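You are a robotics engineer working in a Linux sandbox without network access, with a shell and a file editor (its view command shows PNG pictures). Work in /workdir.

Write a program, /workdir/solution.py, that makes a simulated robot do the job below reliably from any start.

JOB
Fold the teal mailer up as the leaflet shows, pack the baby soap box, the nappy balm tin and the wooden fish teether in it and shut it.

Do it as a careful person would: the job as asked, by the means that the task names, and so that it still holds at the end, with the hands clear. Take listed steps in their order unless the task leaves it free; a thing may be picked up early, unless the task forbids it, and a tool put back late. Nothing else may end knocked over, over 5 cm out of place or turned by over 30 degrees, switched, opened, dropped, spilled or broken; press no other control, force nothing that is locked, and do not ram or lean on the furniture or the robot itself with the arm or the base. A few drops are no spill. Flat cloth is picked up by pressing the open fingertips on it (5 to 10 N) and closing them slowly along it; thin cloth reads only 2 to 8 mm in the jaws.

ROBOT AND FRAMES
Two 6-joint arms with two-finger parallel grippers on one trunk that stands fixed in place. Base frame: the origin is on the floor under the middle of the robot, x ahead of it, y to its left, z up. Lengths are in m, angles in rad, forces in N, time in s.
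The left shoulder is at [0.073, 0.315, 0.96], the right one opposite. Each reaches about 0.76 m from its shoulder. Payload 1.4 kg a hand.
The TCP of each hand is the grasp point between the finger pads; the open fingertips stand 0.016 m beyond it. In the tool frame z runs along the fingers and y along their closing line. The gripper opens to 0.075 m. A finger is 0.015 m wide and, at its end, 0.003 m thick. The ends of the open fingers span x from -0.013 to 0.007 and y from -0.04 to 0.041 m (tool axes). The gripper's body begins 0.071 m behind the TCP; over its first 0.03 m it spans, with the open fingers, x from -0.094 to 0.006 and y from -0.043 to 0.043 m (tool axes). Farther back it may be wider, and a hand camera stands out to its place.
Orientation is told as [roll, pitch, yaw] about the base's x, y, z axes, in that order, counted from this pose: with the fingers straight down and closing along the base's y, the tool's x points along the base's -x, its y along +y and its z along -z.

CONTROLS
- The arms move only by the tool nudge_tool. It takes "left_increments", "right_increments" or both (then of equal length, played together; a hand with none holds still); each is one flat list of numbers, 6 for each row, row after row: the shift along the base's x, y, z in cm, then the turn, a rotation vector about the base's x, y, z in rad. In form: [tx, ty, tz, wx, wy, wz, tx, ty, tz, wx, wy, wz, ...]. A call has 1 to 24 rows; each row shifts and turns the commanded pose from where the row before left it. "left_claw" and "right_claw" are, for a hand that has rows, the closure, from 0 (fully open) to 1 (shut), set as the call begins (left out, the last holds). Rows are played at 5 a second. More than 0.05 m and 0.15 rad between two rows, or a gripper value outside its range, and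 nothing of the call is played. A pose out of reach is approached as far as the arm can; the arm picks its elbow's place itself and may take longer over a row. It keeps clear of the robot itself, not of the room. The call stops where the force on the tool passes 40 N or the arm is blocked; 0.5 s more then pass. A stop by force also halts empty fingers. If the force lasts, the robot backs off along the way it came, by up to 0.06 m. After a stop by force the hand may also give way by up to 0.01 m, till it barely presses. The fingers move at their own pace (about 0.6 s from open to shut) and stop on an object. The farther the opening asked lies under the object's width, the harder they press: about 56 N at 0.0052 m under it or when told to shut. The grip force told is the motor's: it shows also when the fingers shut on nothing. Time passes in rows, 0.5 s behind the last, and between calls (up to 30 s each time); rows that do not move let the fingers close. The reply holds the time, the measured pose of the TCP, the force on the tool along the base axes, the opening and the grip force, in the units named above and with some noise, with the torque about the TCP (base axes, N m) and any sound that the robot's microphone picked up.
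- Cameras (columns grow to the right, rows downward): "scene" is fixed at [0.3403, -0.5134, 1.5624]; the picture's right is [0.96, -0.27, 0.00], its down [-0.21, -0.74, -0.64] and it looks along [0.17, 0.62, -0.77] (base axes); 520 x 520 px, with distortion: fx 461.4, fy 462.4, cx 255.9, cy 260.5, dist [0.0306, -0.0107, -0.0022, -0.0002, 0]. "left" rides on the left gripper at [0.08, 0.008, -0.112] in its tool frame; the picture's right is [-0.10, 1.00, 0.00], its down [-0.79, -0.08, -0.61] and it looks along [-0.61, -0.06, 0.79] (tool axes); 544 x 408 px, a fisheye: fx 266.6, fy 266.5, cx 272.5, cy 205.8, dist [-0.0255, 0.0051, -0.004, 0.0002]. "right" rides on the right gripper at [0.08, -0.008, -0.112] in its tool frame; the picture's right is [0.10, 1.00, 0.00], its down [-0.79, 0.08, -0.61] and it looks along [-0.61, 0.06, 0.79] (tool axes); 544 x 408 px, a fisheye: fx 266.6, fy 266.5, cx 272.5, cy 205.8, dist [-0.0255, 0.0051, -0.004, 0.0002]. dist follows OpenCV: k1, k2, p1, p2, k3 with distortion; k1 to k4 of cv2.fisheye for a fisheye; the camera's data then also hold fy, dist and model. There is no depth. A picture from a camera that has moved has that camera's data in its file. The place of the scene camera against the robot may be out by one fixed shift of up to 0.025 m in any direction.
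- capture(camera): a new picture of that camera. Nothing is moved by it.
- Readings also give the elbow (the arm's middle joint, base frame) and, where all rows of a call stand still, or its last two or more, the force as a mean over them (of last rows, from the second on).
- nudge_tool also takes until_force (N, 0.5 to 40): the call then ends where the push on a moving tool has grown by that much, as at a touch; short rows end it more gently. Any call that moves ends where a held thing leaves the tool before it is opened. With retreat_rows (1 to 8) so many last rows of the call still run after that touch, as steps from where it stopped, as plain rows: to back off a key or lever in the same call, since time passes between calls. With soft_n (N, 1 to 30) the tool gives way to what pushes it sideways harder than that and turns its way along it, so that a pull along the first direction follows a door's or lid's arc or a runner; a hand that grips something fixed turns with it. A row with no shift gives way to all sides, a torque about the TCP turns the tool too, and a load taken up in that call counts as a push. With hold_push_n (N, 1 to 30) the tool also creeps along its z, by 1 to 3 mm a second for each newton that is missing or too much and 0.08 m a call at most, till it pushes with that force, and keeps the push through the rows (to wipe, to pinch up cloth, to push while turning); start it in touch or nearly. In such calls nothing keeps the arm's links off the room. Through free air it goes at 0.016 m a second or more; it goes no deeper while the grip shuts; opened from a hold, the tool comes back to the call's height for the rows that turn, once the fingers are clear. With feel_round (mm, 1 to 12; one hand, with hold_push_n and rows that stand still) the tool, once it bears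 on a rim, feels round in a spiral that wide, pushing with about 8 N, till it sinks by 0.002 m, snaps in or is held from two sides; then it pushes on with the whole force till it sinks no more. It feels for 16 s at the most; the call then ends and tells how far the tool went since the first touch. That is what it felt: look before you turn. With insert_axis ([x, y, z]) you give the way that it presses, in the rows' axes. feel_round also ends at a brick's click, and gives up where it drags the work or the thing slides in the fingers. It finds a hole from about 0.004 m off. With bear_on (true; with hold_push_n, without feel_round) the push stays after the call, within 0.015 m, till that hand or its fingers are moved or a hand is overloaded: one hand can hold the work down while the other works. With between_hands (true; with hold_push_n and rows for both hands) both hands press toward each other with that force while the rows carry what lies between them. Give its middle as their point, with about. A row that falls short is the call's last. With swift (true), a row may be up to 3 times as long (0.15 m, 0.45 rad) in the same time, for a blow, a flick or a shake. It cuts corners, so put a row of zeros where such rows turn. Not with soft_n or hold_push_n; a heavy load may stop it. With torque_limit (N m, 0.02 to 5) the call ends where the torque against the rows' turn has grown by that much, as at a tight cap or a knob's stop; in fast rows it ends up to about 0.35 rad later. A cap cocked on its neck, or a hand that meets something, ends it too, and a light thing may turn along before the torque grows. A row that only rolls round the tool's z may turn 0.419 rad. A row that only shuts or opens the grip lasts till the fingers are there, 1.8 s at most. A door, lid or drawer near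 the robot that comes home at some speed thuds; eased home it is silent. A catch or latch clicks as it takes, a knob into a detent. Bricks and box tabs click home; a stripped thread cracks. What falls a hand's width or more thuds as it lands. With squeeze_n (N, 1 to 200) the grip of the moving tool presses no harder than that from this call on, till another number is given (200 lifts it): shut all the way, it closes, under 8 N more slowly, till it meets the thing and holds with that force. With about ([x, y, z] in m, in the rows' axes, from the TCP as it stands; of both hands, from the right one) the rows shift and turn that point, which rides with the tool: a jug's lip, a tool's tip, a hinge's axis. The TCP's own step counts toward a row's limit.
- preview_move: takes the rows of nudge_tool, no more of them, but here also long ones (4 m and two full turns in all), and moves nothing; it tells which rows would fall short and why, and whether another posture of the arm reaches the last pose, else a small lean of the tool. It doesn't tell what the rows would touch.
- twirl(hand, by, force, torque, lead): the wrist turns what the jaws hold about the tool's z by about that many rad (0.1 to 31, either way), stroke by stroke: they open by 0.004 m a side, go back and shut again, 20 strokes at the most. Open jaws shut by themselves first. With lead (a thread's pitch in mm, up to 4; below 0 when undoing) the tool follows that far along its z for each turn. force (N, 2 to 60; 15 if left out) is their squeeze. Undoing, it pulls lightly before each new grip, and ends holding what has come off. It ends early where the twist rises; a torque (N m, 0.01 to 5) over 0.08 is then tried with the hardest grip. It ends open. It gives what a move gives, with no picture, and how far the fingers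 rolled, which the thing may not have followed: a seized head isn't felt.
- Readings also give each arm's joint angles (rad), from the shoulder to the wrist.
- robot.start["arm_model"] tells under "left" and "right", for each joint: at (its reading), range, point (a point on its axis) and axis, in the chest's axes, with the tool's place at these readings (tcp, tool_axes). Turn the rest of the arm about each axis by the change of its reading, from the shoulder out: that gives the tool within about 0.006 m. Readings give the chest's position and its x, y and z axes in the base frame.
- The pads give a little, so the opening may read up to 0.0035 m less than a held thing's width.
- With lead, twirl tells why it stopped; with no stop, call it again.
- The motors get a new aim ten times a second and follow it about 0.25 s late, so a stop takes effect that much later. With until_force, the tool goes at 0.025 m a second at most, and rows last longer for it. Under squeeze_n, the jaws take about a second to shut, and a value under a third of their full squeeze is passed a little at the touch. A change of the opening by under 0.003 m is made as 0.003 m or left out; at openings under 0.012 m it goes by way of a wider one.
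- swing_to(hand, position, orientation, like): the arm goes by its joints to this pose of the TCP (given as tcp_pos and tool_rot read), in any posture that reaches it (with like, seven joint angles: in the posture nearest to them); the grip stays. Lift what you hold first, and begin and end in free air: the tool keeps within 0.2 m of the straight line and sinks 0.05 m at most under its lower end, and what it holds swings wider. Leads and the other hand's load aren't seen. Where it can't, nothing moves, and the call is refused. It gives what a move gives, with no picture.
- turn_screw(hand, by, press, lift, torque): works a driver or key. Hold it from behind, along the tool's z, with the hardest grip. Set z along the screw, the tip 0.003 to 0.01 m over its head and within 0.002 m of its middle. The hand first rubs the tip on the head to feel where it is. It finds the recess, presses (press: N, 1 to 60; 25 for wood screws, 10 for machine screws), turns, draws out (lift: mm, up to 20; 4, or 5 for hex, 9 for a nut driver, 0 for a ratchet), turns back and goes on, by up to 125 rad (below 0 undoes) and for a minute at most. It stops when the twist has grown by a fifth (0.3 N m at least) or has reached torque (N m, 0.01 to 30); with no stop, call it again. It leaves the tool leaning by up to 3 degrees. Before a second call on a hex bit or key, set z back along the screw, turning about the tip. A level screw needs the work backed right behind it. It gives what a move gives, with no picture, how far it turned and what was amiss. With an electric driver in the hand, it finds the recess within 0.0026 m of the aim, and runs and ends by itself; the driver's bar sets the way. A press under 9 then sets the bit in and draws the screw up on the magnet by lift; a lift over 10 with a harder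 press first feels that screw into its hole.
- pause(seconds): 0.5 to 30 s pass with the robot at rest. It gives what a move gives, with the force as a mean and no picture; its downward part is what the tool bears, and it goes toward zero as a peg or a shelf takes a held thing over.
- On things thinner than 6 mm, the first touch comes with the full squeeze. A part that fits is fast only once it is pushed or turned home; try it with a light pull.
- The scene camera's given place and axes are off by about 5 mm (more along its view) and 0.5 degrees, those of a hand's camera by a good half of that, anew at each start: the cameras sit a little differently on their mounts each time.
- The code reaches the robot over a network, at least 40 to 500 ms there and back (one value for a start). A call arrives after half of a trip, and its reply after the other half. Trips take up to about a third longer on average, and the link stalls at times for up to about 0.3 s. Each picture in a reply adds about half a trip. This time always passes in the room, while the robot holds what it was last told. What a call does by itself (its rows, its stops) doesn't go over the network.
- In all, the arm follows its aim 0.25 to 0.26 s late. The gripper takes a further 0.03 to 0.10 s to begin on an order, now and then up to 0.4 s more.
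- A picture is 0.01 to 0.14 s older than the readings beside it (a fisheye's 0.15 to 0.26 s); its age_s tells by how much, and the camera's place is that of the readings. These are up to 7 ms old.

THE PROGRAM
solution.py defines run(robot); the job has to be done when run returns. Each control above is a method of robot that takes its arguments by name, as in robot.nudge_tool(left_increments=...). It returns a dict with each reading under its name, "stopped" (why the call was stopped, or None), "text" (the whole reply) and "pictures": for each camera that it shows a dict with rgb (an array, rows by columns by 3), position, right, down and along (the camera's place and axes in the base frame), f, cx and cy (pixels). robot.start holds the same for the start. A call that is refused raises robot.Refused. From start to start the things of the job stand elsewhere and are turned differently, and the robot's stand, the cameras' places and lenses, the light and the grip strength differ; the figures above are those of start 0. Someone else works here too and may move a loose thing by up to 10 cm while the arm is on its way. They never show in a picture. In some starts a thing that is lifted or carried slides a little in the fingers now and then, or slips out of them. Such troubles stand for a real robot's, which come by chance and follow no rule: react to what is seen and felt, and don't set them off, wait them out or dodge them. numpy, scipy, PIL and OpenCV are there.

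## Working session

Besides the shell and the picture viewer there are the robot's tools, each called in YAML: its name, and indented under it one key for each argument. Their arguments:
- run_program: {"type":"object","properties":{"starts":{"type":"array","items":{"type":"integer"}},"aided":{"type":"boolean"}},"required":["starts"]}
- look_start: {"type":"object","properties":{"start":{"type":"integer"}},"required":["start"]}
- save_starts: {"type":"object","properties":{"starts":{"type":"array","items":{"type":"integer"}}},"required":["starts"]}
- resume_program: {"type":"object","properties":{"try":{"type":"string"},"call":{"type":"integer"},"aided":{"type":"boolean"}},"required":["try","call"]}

Start 0 reads:
time_s: 0.0
left_tcp_pos: [0.2563, 0.5929, 0.9534]
left_tool_rot: [0.011, 0.002, 0.003]
left_wrist_force: [-0.9, -0.2, -0.9]
left_wrist_torque: [0.01, 0.04, 0.04]
left_opening: 0.075
left_finger_force: 0.1
left_joint angles: [-0.88, 0.408, 0.0, 1.436, 1.29, 1.58, -0.876]
left_elbow: [0.1401, 0.396, 1.2021]
right_tcp_pos: [0.2724, -0.0327, 0.9526]
right_tool_rot: [0.0, -0.007, 0.005]
right_wrist_force: [-0.2, -0.3, 0.1]
right_wrist_torque: [0.0, 0.02, 0.03]
right_opening: 0.075
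right_finger_force: 0.1
right_joint angles: [0.808, 0.379, 0.0, 1.48, 1.279, 1.576, 0.803]
right_elbow: [0.141, -0.2151, 1.205]
chest position: [0.0002, 0.0001, 0.9601]
chest axes: [[1.0, -0.0002, 0.0], [0.0002, 1.0, 0.0], [0.0, 0.0, 1.0]]
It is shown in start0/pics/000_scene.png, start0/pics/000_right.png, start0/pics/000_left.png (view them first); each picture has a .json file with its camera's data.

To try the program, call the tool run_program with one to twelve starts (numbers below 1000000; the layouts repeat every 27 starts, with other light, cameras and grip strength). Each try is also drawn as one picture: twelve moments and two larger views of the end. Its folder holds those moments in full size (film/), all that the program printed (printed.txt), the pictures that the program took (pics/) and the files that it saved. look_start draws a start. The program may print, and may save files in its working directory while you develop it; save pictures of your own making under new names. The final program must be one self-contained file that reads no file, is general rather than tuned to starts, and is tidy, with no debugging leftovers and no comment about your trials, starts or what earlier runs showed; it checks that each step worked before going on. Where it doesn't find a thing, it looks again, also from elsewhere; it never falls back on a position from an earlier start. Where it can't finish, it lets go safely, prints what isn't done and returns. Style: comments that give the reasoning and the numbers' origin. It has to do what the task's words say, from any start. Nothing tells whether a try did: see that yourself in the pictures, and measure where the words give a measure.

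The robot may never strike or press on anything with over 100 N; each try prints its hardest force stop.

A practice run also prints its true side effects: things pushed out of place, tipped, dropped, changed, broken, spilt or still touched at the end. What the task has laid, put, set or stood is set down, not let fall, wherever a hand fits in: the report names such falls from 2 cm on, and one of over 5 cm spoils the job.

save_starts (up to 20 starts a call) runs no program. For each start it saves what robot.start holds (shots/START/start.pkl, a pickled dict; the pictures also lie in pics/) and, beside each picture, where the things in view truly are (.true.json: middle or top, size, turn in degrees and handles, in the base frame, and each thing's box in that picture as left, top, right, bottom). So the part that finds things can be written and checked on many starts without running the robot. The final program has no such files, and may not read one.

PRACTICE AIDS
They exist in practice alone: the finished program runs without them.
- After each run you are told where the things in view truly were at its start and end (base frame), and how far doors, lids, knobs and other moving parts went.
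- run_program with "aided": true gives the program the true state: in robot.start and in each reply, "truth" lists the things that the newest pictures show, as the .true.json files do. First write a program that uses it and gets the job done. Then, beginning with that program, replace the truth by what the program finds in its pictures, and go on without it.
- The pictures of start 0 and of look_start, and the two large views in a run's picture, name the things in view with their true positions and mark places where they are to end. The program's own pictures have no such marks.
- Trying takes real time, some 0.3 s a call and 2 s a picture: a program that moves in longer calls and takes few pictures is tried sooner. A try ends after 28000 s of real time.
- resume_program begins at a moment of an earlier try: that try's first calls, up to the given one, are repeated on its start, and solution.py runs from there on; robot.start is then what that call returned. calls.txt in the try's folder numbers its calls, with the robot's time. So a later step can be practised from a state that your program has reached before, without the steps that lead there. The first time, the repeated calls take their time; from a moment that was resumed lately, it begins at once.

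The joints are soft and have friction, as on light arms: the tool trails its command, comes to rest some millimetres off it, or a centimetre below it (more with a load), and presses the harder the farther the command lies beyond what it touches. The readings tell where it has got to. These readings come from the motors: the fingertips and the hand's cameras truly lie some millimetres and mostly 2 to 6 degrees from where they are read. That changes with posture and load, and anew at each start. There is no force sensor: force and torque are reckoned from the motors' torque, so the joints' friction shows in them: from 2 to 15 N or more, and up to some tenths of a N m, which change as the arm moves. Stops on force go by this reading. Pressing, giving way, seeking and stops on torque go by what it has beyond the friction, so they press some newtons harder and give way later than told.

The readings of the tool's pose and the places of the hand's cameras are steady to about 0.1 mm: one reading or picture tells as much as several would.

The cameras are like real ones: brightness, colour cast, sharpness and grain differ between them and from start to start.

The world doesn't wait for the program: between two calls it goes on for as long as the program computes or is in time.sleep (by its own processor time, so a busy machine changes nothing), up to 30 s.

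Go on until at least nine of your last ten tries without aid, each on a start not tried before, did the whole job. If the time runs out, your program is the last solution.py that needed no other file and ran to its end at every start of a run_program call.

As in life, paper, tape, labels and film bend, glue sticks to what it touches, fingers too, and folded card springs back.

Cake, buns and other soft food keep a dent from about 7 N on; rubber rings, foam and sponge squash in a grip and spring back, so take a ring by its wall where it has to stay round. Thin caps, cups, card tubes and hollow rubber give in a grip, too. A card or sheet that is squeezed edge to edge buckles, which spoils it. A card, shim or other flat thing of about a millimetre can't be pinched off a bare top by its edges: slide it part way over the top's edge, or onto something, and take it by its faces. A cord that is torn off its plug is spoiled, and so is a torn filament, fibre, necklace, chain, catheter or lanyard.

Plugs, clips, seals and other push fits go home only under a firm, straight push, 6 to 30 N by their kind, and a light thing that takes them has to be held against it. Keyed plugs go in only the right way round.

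```bash
cd /workdir && ls -laR . | head -50 && cat start0/pics/*.json; nproc; free -g; python3 -c "import sys; print(sys.version)"; pip list 2>/dev/null | head -80
```

```text
.:
total 16
drwxr-xr-x  4 agent agent 4096 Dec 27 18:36 .
drwxr-xr-x 22 root  root  4096 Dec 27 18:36 ..
drwxr-xr-x  2 agent agent 4096 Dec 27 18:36 pics
drwxr-xr-x  3 agent agent 4096 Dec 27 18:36 start0

./pics:
total 8
drwxr-xr-x 2 agent agent 4096 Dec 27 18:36 .
drwxr-xr-x 4 agent agent 4096 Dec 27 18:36 ..

./start0:
total 12
drwxr-xr-x 3 agent agent 4096 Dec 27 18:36 .
drwxr-xr-x 4 agent agent 4096 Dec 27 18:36 ..
drwxr-xr-x 2 agent agent 4096 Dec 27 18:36 pics

./start0/pics:
total 1004
drwxr-xr-x 2 agent agent   4096 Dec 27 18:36 .
drwxr-xr-x 3 agent agent   4096 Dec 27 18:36 ..
-rw-r--r-- 1 agent agent    275 Jan  1  1970 000_left.json
-rw-r--r-- 1 agent agent 268492 Jan  1  1970 000_left.png
-rw-r--r-- 1 agent agent    276 Jan  1  1970 000_right.json
-rw-r--r-- 1 agent agent 362209 Jan  1  1970 000_right.png
-rw-r--r-- 1 agent agent    277 Jan  1  1970 000_scene.json
-rw-r--r-- 1 agent agent 372556 Jan  1  1970 000_scene.png
{"position": [0.1767, 0.5982, 1.0646], "right": [0.0931, 0.9956, 0.0114], "down": [0.7896, -0.0808, 0.6083], "along": [0.6065, -0.0476, -0.7937], "f": 266.6, "cx": 272.5, "cy": 205.8, "fy": 266.5, "dist": [-0.0255, 0.0051, -0.004, 0.0002], "model": "fisheye", "age_s": 0.204}{"position": [0.1919, -0.0407, 1.0636], "right": [-0.1037, 0.9946, -0.0003], "down": [0.7837, 0.0819, 0.6158], "along": [0.6125, 0.0637, -0.7879], "f": 266.6, "cx": 272.5, "cy": 205.8, "fy": 266.5, "dist": [-0.0255, 0.0051, -0.004, 0.0002], "model": "fisheye", "age_s": 0.229}{"position": [0.3403, -0.5134, 1.5624], "right": [0.9629, -0.2699, 0.0], "down": [-0.2071, -0.7391, -0.641], "along": [0.173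, 0.6172, -0.7676], "f": 461.4, "cx": 255.9, "cy": 260.5, "fy": 462.4, "dist": [0.0306, -0.0107, -0.0022, -0.0002, 0], "model": "radial", "age_s": 0.116}2
               total        used        free      shared  buff/cache   available
Mem:               3           0           3           0           0           3
Swap:              0           0           0
3.13.15 (main, Aug  5 2026, 12:25:43) [GCC 15.3.0]
```

View /workdir/start0/pics/000_scene.png

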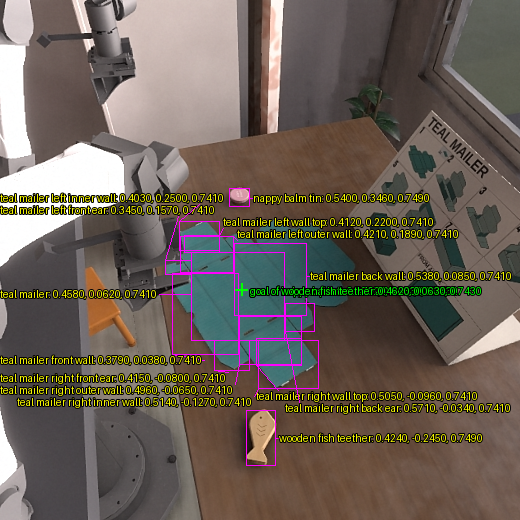

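View /workdir/start0/pics/000_right.png

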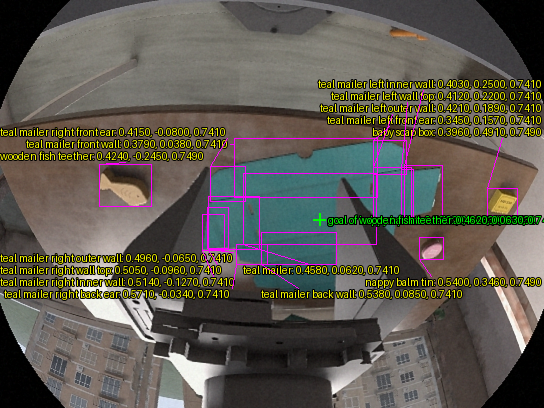

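View /workdir/start0/pics/000_left.png

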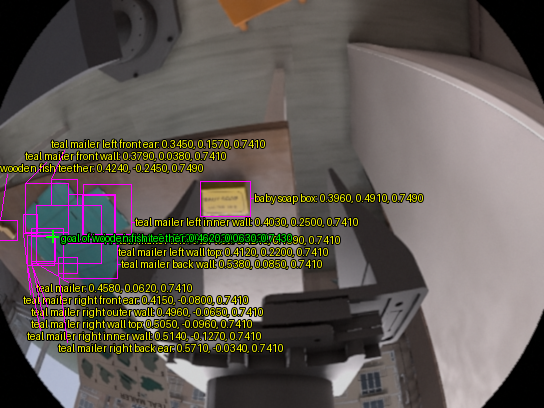

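save_starts:
  starts: [0,1,2,3,4,5,6,7,8,9,10,11,12,13,14,15,16,17,18,19]

```text
shots/0: start.pkl, pics/000_scene.true.json, pics/000_right.true.json, pics/000_left.true.json
shots/1: start.pkl, pics/000_scene.true.json, pics/000_right.true.json, pics/000_left.true.json
shots/2: start.pkl, pics/000_scene.true.json, pics/000_right.true.json, pics/000_left.true.json
shots/3: start.pkl, pics/000_scene.true.json, pics/000_right.true.json, pics/000_left.true.json
shots/4: start.pkl, pics/000_scene.true.json, pics/000_right.true.json, pics/000_left.true.json
shots/5: start.pkl, pics/000_scene.true.json, pics/000_right.true.json, pics/000_left.true.json
shots/6: start.pkl, pics/000_scene.true.json, pics/000_right.true.json, pics/000_left.true.json
shots/7: start.pkl, pics/000_scene.true.json, pics/000_right.true.json, pics/000_left.true.json
shots/8: start.pkl, pics/000_scene.true.json, pics/000_right.true.json, pics/000_left.true.json
shots/9: start.pkl, pics/000_scene.true.json, pics/000_right.true.json, pics/000_left.true.json
shots/10: start.pkl, pics/000_scene.true.json, pics/000_right.true.json, pics/000_left.true.json
shots/11: start.pkl, pics/000_scene.true.json, pics/000_right.true.json, pics/000_left.true.json
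shots/12: start.pkl, pics/000_scene.true.json, pics/000_right.true.json, pics/000_left.true.json
shots/13: start.pkl, pics/000_scene.true.json, pics/000_right.true.json, pics/000_left.true.json
shots/14: start.pkl, pics/000_scene.true.json, pics/000_right.true.json, pics/000_left.true.json
shots/15: start.pkl, pics/000_scene.true.json, pics/000_right.true.json, pics/000_left.true.json
shots/16: start.pkl, pics/000_scene.true.json, pics/000_right.true.json, pics/000_left.true.json
shots/17: start.pkl, pics/000_scene.true.json, pics/000_right.true.json, pics/000_left.true.json
shots/18: start.pkl, pics/000_scene.true.json, pics/000_right.true.json, pics/000_left.true.json
shots/19: start.pkl, pics/000_scene.true.json, pics/000_right.true.json, pics/000_left.true.json
```

save_starts:
  starts: [20,21,22,23,24,25,26]

```text
shots/20: start.pkl, pics/000_scene.true.json, pics/000_right.true.json, pics/000_left.true.json
shots/21: start.pkl, pics/000_scene.true.json, pics/000_right.true.json, pics/000_left.true.json
shots/22: start.pkl, pics/000_scene.true.json, pics/000_right.true.json, pics/000_left.true.json
shots/23: start.pkl, pics/000_scene.true.json, pics/000_right.true.json, pics/000_left.true.json
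shots/24: start.pkl, pics/000_scene.true.json, pics/000_right.true.json, pics/000_left.true.json
shots/25: start.pkl, pics/000_scene.true.json, pics/000_right.true.json, pics/000_left.true.json
shots/26: start.pkl, pics/000_scene.true.json, pics/000_right.true.json, pics/000_left.true.json
```

```bash
cd /workdir && cat shots/0/pics/000_scene.true.json; echo; python3 -c "
import pickle
s=pickle.load(open('shots/0/start.pkl','rb'))
for k,v in s.items():
    if k=='pictures':
        for c,p in v.items(): print(c,{a:(b if a!='rgb' else b.shape) for a,b in p.items()})
    else: print(k,v)
"
```

```text
{"time_s": 0.0, "things": [{"name": "teal mailer", "centre": [0.458, 0.062, 0.741], "size": [0.206, 0.108, 0.003], "yaw": -74.0, "tilt": 0, "foot_top_z": [0.74, 0.743], "box": [191, 252, 284, 340]}, {"name": "baby soap box", "centre": [0.396, 0.491, 0.749], "size": [0.075, 0.048, 0.019], "yaw": 87.0, "tilt": 0, "foot_top_z": [0.74, 0.759]}, {"name": "teal mailer inside", "top": [0.462, 0.063, 0.743], "size": [0.162, 0.081], "yaw": -74.0}, {"name": "nappy balm tin", "centre": [0.54, 0.346, 0.749], "size": [0.05, 0.05, 0.019], "yaw": -96.0, "tilt": 0, "foot_top_z": [0.74, 0.759], "box": [229, 188, 249, 206]}, {"name": "wooden fish teether", "centre": [0.424, -0.245, 0.749], "size": [0.088, 0.046, 0.018], "yaw": 64.0, "tilt": 0, "foot_top_z": [0.74, 0.758], "box": [246, 410, 275, 465]}, {"name": "teal mailer front wall", "centre": [0.379, 0.038, 0.741], "moves": "turns", "axis": [-0.28, 0.96, 0.0], "pivot": [0.406, 0.046, 0.741], "now": 0.0, "shut_open": [90.0, 0.0], "box": [172, 273, 238, 354]}, {"name": "teal mailer right front ear", "centre": [0.415, -0.08, 0.741], "handles": [[0.424, -0.096, 0.741]], "moves": "turns", "axis": [-0.96, -0.28, 0.0], "pivot": [0.406, -0.058, 0.741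], "now": -0.0, "shut_open": [90.0, 0.0], "box": [214, 340, 249, 370]}, {"name": "teal mailer left front ear", "centre": [0.345, 0.157, 0.741], "handles": [[0.344, 0.176, 0.741]], "moves": "turns", "axis": [0.96, 0.28, 0.0], "pivot": [0.35, 0.134, 0.741], "now": -0.0, "shut_open": [90.0, 0.0], "box": [165, 260, 191, 274]}, {"name": "teal mailer right outer wall", "centre": [0.496, -0.065, 0.741], "moves": "turns", "axis": [-0.96, -0.28, 0.0], "pivot": [0.487, -0.037, 0.741], "now": -0.0, "shut_open": [90.0, 0.0], "box": [239, 316, 301, 364]}, {"name": "teal mailer right wall top", "centre": [0.505, -0.096, 0.741], "moves": "turns", "axis": [-0.96, -0.28, 0.0], "pivot": [0.504, -0.093, 0.741], "now": 0.0, "shut_open": [90.0, 0.0], "box": [256, 338, 301, 365]}, {"name": "teal mailer left outer wall", "centre": [0.421, 0.189, 0.741], "moves": "turns", "axis": [0.96, 0.28, 0.0], "pivot": [0.429, 0.161, 0.741], "now": -0.0, "shut_open": [90.0, 0.0], "box": [180, 236, 233, 272]}, {"name": "teal mailer right inner wall", "centre": [0.514, -0.127, 0.741], "handles": [[0.52, -0.147, 0.741]], "moves": "turns", "axis": [-0.96, -0.28, 0.0], "pivot": [0.506, -0.1, 0.741], "now": 0.0, "shut_open": [90.0, 0.0], "box": [258, 340, 318, 388]}, {"name": "teal mailer left wall top", "centre": [0.412, 0.22, 0.741], "moves": "turns", "axis": [0.96, 0.28, 0.0], "pivot": [0.413, 0.216, 0.741], "now": 0.0, "shut_open": [90.0, 0.0], "box": [184, 235, 219, 252]}, {"name": "teal mailer back wall", "centre": [0.538, 0.085, 0.741], "moves": "turns", "axis": [0.28, -0.96, 0.0], "pivot": [0.51, 0.077, 0.741], "now": -0.0, "shut_open": [90.0, 0.0], "box": [234, 243, 306, 315]}, {"name": "teal mailer right back ear", "centre": [0.571, -0.034, 0.741], "handles": [[0.573, -0.052, 0.741]], "moves": "turns",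 "axis": [-0.96, -0.28, 0.0], "pivot": [0.567, -0.01, 0.741], "now": 0.0, "shut_open": [90.0, 0.0], "box": [285, 303, 314, 331]}, {"name": "teal mailer left inner wall", "centre": [0.403, 0.25, 0.741], "handles": [[0.397, 0.27, 0.741]], "moves": "turns", "axis": [0.96, 0.28, 0.0], "pivot": [0.411, 0.223, 0.741], "now": 0.0, "shut_open": [90.0, 0.0], "box": [179, 221, 219, 250]}]}
stopped None
text time_s: 0.0
left_tcp_pos: [0.2563, 0.5929, 0.9534]
left_tool_rot: [0.011, 0.002, 0.003]
left_wrist_force: [-0.9, -0.2, -0.9]
left_wrist_torque: [0.01, 0.04, 0.04]
left_opening: 0.075
left_finger_force: 0.1
left_joint angles: [-0.88, 0.408, 0.0, 1.436, 1.29, 1.58, -0.876]
left_elbow: [0.1401, 0.396, 1.2021]
right_tcp_pos: [0.2724, -0.0327, 0.9526]
right_tool_rot: [0.0, -0.007, 0.005]
right_wrist_force: [-0.2, -0.3, 0.1]
right_wrist_torque: [0.0, 0.02, 0.03]
right_opening: 0.075
right_finger_force: 0.1
right_joint angles: [0.808, 0.379, 0.0, 1.48, 1.279, 1.576, 0.803]
right_elbow: [0.141, -0.2151, 1.205]
chest position: [0.0002, 0.0001, 0.9601]
chest axes: [[1.0, -0.0002, 0.0], [0.0002, 1.0, 0.0], [0.0, 0.0, 1.0]]
time_s 0.0
left_tcp_pos [0.2563, 0.5929, 0.9534]
left_tool_rot [0.011, 0.002, 0.003]
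left_wrist_force [-0.9, -0.2, -0.9]
left_wrist_torque [0.01, 0.04, 0.04]
left_opening 0.075
left_finger_force 0.1
left_joint angles [-0.88, 0.408, 0.0, 1.436, 1.29, 1.58, -0.876]
left_elbow [0.1401, 0.396, 1.2021]
right_tcp_pos [0.2724, -0.0327, 0.9526]
right_tool_rot [0.0, -0.007, 0.005]
right_wrist_force [-0.2, -0.3, 0.1]
right_wrist_torque [0.0, 0.02, 0.03]
right_opening 0.075
right_finger_force 0.1
right_joint angles [0.808, 0.379, 0.0, 1.48, 1.279, 1.576, 0.803]
right_elbow [0.141, -0.2151, 1.205]
chest position [0.0002, 0.0001, 0.9601]
chest axes [[1.0, -0.0002, 0.0], [0.0002, 1.0, 0.0], [0.0, 0.0, 1.0]]
scene {'position': array([ 0.3403, -0.5134,  1.5624]), 'right': array([ 0.9629, -0.2699,  0.    ]), 'down': array([-0.2071, -0.7391, -0.641 ]), 'along': array([ 0.173 ,  0.6172, -0.7676]), 'f': 461.4, 'cx': 255.9, 'cy': 260.5, 'fy': 462.4, 'dist': array([ 0.0306, -0.0107, -0.0022, -0.0002,  0.    ]), 'model': 'radial', 'age_s': 0.116, 'rgb': (520, 520, 3)}
right {'position': array([ 0.1919, -0.0407,  1.0636]), 'right': array([-1.037e-01,  9.946e-01, -3.000e-04]), 'down': array([0.7837, 0.0819, 0.6158]), 'along': array([ 0.6125,  0.0637, -0.7879]), 'f': 266.6, 'cx': 272.5, 'cy': 205.8, 'fy': 266.5, 'dist': array([-0.0255,  0.0051, -0.004 ,  0.0002]), 'model': 'fisheye', 'age_s': 0.229, 'rgb': (408, 544, 3)}
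left {'position': array([0.1767, 0.5982, 1.0646]), 'right': array([0.0931, 0.9956, 0.0114]), 'down': array([ 0.7896, -0.0808,  0.6083]), 'along': array([ 0.6065, -0.0476, -0.7937]), 'f': 266.6, 'cx': 272.5, 'cy': 205.8, 'fy': 266.5, 'dist': array([-0.0255,  0.0051, -0.004 ,  0.0002]), 'model': 'fisheye', 'age_s': 0.204, 'rgb': (408, 544, 3)}
arm_model {'left': {'at': [-0.88034, 0.40893, 0.0, 1.43588, 1.28945, 1.57935, -0.8765], 'range': [[-2.58309, 3.01942], [-1.53589, 2.05949], [0.0, 0.0], [0.03491, 3.05433], [-1.53589, 1.53589], [0.03491, 3.10669], [-2.05949, 2.05949]], 'point': [[0.06, 0.3, -0.0409], [0.0728, 0.3154, 0.0], [0.0728, 0.3154, 0.0], [0.1396, 0.3963, 0.2422], [0.3002, 0.5907, 0.2337], [0.3257, 0.6216, 0.16], [0.3004, 0.5915, 0.1244]], 'axis': [[0.0, 0.0, -1.0], [-0.7709, 0.6369, 0.0], [0.0, 0.0, 0.0], [-0.7709, 0.6369, 0.0], [-0.7709, 0.6369, 0.0], [0.6369, 0.7709, 0.0075], [0.0019, -0.0113, 0.9999]], 'slides': [False, False, False, False, False, False, False], 'tcp': [0.2562, 0.5928, -0.0065], 'tool_axes': [[-1.0, -0.0039, 0.0018], [-0.0039, 0.9999, 0.0113], [-0.0019, 0.0113, -0.9999]]}, 'right': {'at': [0.80844, 0.37891, 0.0, 1.47969, 1.2788, 1.57568, 0.80303], 'range': [[-2.58309, 3.01942], [-1.53589, 2.05949], [0.0, 0.0], [0.03491, 3.05433], [-1.53589, 1.53589], [0.03491, 3.10669], [-2.05949, 2.05949]], 'point': [[0.06, -0.3, -0.0409], [0.0738, -0.2855, 0.0], [0.0738, -0.2855, 0.0], [0.1412, -0.2149, 0.2453], [0.3152, -0.0327, 0.2333], [0.3427, -0.0039, 0.1595], [0.3157, -0.0325, 0.124]], 'axis': [[0.0, 0.0, 1.0], [-0.7233, 0.6906, 0.0], [0.0, 0.0, 0.0], [-0.7233, 0.6906, 0.0], [-0.7233, 0.6906, 0.0], [-0.6906, -0.7232, -0.0042], [0.0064, -0.0003, -1.0]], 'slides': [False, False, False, False, False, False, False], 'tcp': [0.2725, -0.0328, -0.0073], 'tool_axes':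 [[-1.0, -0.0054, -0.0064], [-0.0054, 1.0, -0.0004], [0.0064, -0.0003, -1.0]]}}
```

```bash
cd /workdir && mkdir -p tools v && python3 -c "
import json,glob
from PIL import Image
for i in range(27):
    d={}
    for c in ['scene','right','left']:
        for t in json.load(open(f'shots/{i}/pics/000_{c}.true.json'))['things']:
            d[t['name']]=t
    def f(n):
        t=d.get(n)
        return (t['centre'],t['size'],t['yaw']) if t else None
    print(i,f('teal mailer'),'|',f('baby soap box'),'|',f('nappy balm tin'),'|',f('wooden fish teether'), [k for k in d if not k.startswith('teal') and k not in ('baby soap box','nappy balm tin','wooden fish teether')])
for k in range(3):
    W=Image.new('RGB',(520*3,520*3))
    for j in range(9):
        W.paste(Image.open(f'shots/{k*9+j}/pics/000_scene.png'),(520*(j%3),520*(j//3)))
    W.save(f'v/scenes{k}.png')
Image.open('shots/0/pics/000_scene.png').resize((1560,1560),Image.LANCZOS).save('v/s0.png')
"
```

```text
0 ([0.458, 0.062, 0.741], [0.206, 0.108, 0.003], -74.0) | ([0.396, 0.491, 0.749], [0.075, 0.048, 0.019], 87.0) | ([0.54, 0.346, 0.749], [0.05, 0.05, 0.019], -96.0) | ([0.424, -0.245, 0.749], [0.088, 0.046, 0.018], 64.0) []
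1 ([0.41, -0.003, 0.741], [0.206, 0.108, 0.003], -109.0) | ([0.739, 0.185, 0.749], [0.075, 0.048, 0.019], -154.0) | ([0.506, 0.282, 0.749], [0.05, 0.05, 0.019], 142.0) | ([0.5, -0.291, 0.749], [0.088, 0.046, 0.018], -83.0) []
2 ([0.475, -0.01, 0.741], [0.206, 0.108, 0.003], -78.0) | ([0.482, 0.403, 0.749], [0.075, 0.048, 0.019], 49.0) | ([0.683, 0.265, 0.749], [0.05, 0.05, 0.019], 96.0) | ([0.64, -0.411, 0.749], [0.088, 0.046, 0.018], 165.0) []
3 ([0.425, -0.005, 0.741], [0.206, 0.108, 0.003], -33.0) | ([0.639, 0.298, 0.749], [0.075, 0.048, 0.019], 55.0) | ([0.313, 0.283, 0.749], [0.05, 0.05, 0.019], 126.0) | ([0.446, -0.379, 0.749], [0.088, 0.046, 0.018], -23.0) []
4 ([0.388, 0.017, 0.741], [0.206, 0.108, 0.003], -97.0) | ([0.534, 0.366, 0.749], [0.075, 0.048, 0.019], -170.0) | ([0.571, 0.229, 0.749], [0.05, 0.05, 0.019], 136.0) | ([0.424, -0.294, 0.749], [0.088, 0.046, 0.018], -43.0) []
5 ([0.35, 0.091, 0.741], [0.206, 0.108, 0.003], -97.0) | ([0.483, 0.306, 0.749], [0.075, 0.048, 0.019], -83.0) | ([0.387, 0.392, 0.749], [0.05, 0.05, 0.019], -67.0) | ([0.468, -0.344, 0.749], [0.088, 0.046, 0.018], -24.0) []
6 ([0.453, -0.017, 0.741], [0.206, 0.108, 0.003], -160.0) | ([0.32, 0.226, 0.749], [0.075, 0.048, 0.019], 65.0) | ([0.415, 0.417, 0.749], [0.05, 0.05, 0.019], 52.0) | ([0.505, -0.428, 0.749], [0.088, 0.046, 0.018], -23.0) []
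7 ([0.384, 0.132, 0.741], [0.206, 0.108, 0.003], -84.0) | ([0.432, 0.416, 0.749], [0.075, 0.048, 0.019], -167.0) | ([0.389, 0.58, 0.749], [0.05, 0.05, 0.019], 30.0) | ([0.503, -0.342, 0.749], [0.088, 0.046, 0.018], -21.0) []
8 ([0.377, 0.086, 0.741], [0.206, 0.108, 0.003], -57.0) | ([0.595, 0.32, 0.749], [0.075, 0.048, 0.019], 46.0) | ([0.454, 0.356, 0.749], [0.05, 0.05, 0.019], 54.0) | ([0.433, -0.254, 0.749], [0.088, 0.046, 0.018], 122.0) []
9 ([0.333, 0.003, 0.741], [0.206, 0.108, 0.003], -91.0) | ([0.469, 0.451, 0.749], [0.075, 0.048, 0.019], 64.0) | ([0.491, 0.267, 0.749], [0.05, 0.05, 0.019], -99.0) | ([0.286, -0.413, 0.749], [0.088, 0.046, 0.018], 152.0) []
10 ([0.413, -0.011, 0.741], [0.206, 0.108, 0.003], -132.0) | ([0.349, 0.245, 0.749], [0.075, 0.048, 0.019], 103.0) | ([0.468, 0.4, 0.749], [0.05, 0.05, 0.019], -142.0) | ([0.498, -0.399, 0.749], [0.088, 0.046, 0.018], -164.0) []
11 ([0.424, 0.037, 0.741], [0.206, 0.108, 0.003], -51.0) | ([0.437, 0.555, 0.749], [0.075, 0.048, 0.019], -126.0) | ([0.507, 0.326, 0.749], [0.05, 0.05, 0.019], 0.0) | ([0.352, -0.33, 0.749], [0.088, 0.046, 0.018], -146.0) []
12 ([0.448, 0.012, 0.741], [0.206, 0.108, 0.003], -90.0) | ([0.377, 0.478, 0.749], [0.075, 0.048, 0.019], -84.0) | ([0.454, 0.332, 0.749], [0.05, 0.05, 0.019], 109.0) | ([0.579, -0.407, 0.749], [0.088, 0.046, 0.018], -8.0) []
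13 ([0.377, 0.026, 0.741], [0.206, 0.108, 0.003], -56.0) | ([0.519, 0.36, 0.749], [0.075, 0.048, 0.019], 94.0) | ([0.491, 0.491, 0.749], [0.05, 0.05, 0.019], -19.0) | ([0.653, -0.179, 0.749], [0.088, 0.046, 0.018], -90.0) []
14 ([0.34, 0.135, 0.741], [0.206, 0.108, 0.003], -74.0) | ([0.669, 0.31, 0.749], [0.075, 0.048, 0.019], 169.0) | ([0.496, 0.458, 0.749], [0.05, 0.05, 0.019], -103.0) | ([0.393, -0.237, 0.749], [0.088, 0.046, 0.018], 96.0) []
15 ([0.398, 0.097, 0.741], [0.206, 0.108, 0.003], -104.0) | ([0.689, 0.457, 0.749], [0.075, 0.048, 0.019], 110.0) | ([0.53, 0.39, 0.749], [0.05, 0.05, 0.019], -118.0) | ([0.469, -0.148, 0.749], [0.088, 0.046, 0.018], 128.0) []
16 ([0.451, -0.103, 0.741], [0.206, 0.108, 0.003], -77.0) | ([0.48, 0.35, 0.749], [0.075, 0.048, 0.019], 101.0) | ([0.566, 0.63, 0.749], [0.05, 0.05, 0.019], 25.0) | ([0.42, -0.402, 0.749], [0.088, 0.046, 0.018], -60.0) []
17 ([0.399, -0.028, 0.741], [0.206, 0.108, 0.003], -81.0) | ([0.524, 0.458, 0.749], [0.075, 0.048, 0.019], 61.0) | ([0.635, 0.154, 0.749], [0.05, 0.05, 0.019], -74.0) | ([0.39, -0.363, 0.749], [0.088, 0.046, 0.018], -100.0) []
18 ([0.563, 0.039, 0.741], [0.206, 0.108, 0.003], 81.0) | ([0.508, 0.395, 0.749], [0.075, 0.048, 0.019], -120.0) | ([0.363, 0.484, 0.749], [0.05, 0.05, 0.019], -72.0) | ([0.442, -0.382, 0.749], [0.088, 0.046, 0.018], 17.0) []
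19 ([0.481, 0.026, 0.741], [0.206, 0.108, 0.003], -105.0) | ([0.497, 0.361, 0.749], [0.075, 0.048, 0.019], 148.0) | ([0.611, 0.461, 0.749], [0.05, 0.05, 0.019], -26.0) | ([0.422, -0.323, 0.749], [0.088, 0.046, 0.018], -154.0) []
20 ([0.362, -0.002, 0.741], [0.206, 0.108, 0.003], -80.0) | ([0.274, 0.336, 0.749], [0.075, 0.048, 0.019], -69.0) | ([0.468, 0.422, 0.749], [0.05, 0.05, 0.019], 124.0) | ([0.376, -0.381, 0.749], [0.088, 0.046, 0.018], -44.0) []
21 ([0.467, 0.036, 0.741], [0.206, 0.108, 0.003], -93.0) | ([0.678, 0.281, 0.749], [0.075, 0.048, 0.019], 83.0) | ([0.575, 0.341, 0.749], [0.05, 0.05, 0.019], -167.0) | ([0.507, -0.328, 0.749], [0.088, 0.046, 0.018], -121.0) []
22 ([0.54, 0.063, 0.741], [0.206, 0.108, 0.003], 55.0) | ([0.569, 0.444, 0.749], [0.075, 0.048, 0.019], -104.0) | ([0.513, 0.359, 0.749], [0.05, 0.05, 0.019], -179.0) | ([0.523, -0.408, 0.749], [0.088, 0.046, 0.018], -141.0) []
23 ([0.353, -0.012, 0.741], [0.206, 0.108, 0.003], -104.0) | ([0.509, 0.278, 0.749], [0.075, 0.048, 0.019], -64.0) | ([0.368, 0.341, 0.749], [0.05, 0.05, 0.019], 171.0) | ([0.45, -0.349, 0.749], [0.088, 0.046, 0.018], 112.0) []
24 ([0.383, 0.232, 0.741], [0.206, 0.108, 0.003], -87.0) | ([0.449, 0.535, 0.749], [0.075, 0.048, 0.019], 95.0) | ([0.561, 0.445, 0.749], [0.05, 0.05, 0.019], 124.0) | ([0.454, -0.118, 0.749], [0.088, 0.046, 0.018], -102.0) []
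25 ([0.37, 0.097, 0.741], [0.206, 0.108, 0.003], -116.0) | ([0.564, 0.336, 0.749], [0.075, 0.048, 0.019], 116.0) | ([0.528, 0.475, 0.749], [0.05, 0.05, 0.019], -140.0) | ([0.436, -0.263, 0.749], [0.088, 0.046, 0.018], 143.0) []
26 ([0.521, -0.086, 0.741], [0.206, 0.108, 0.003], 139.0) | ([0.484, 0.229, 0.749], [0.075, 0.048, 0.019], -114.0) | ([0.578, 0.209, 0.749], [0.05, 0.05, 0.019], -11.0) | ([0.479, -0.567, 0.749], [0.088, 0.046, 0.018], -28.0) []
```

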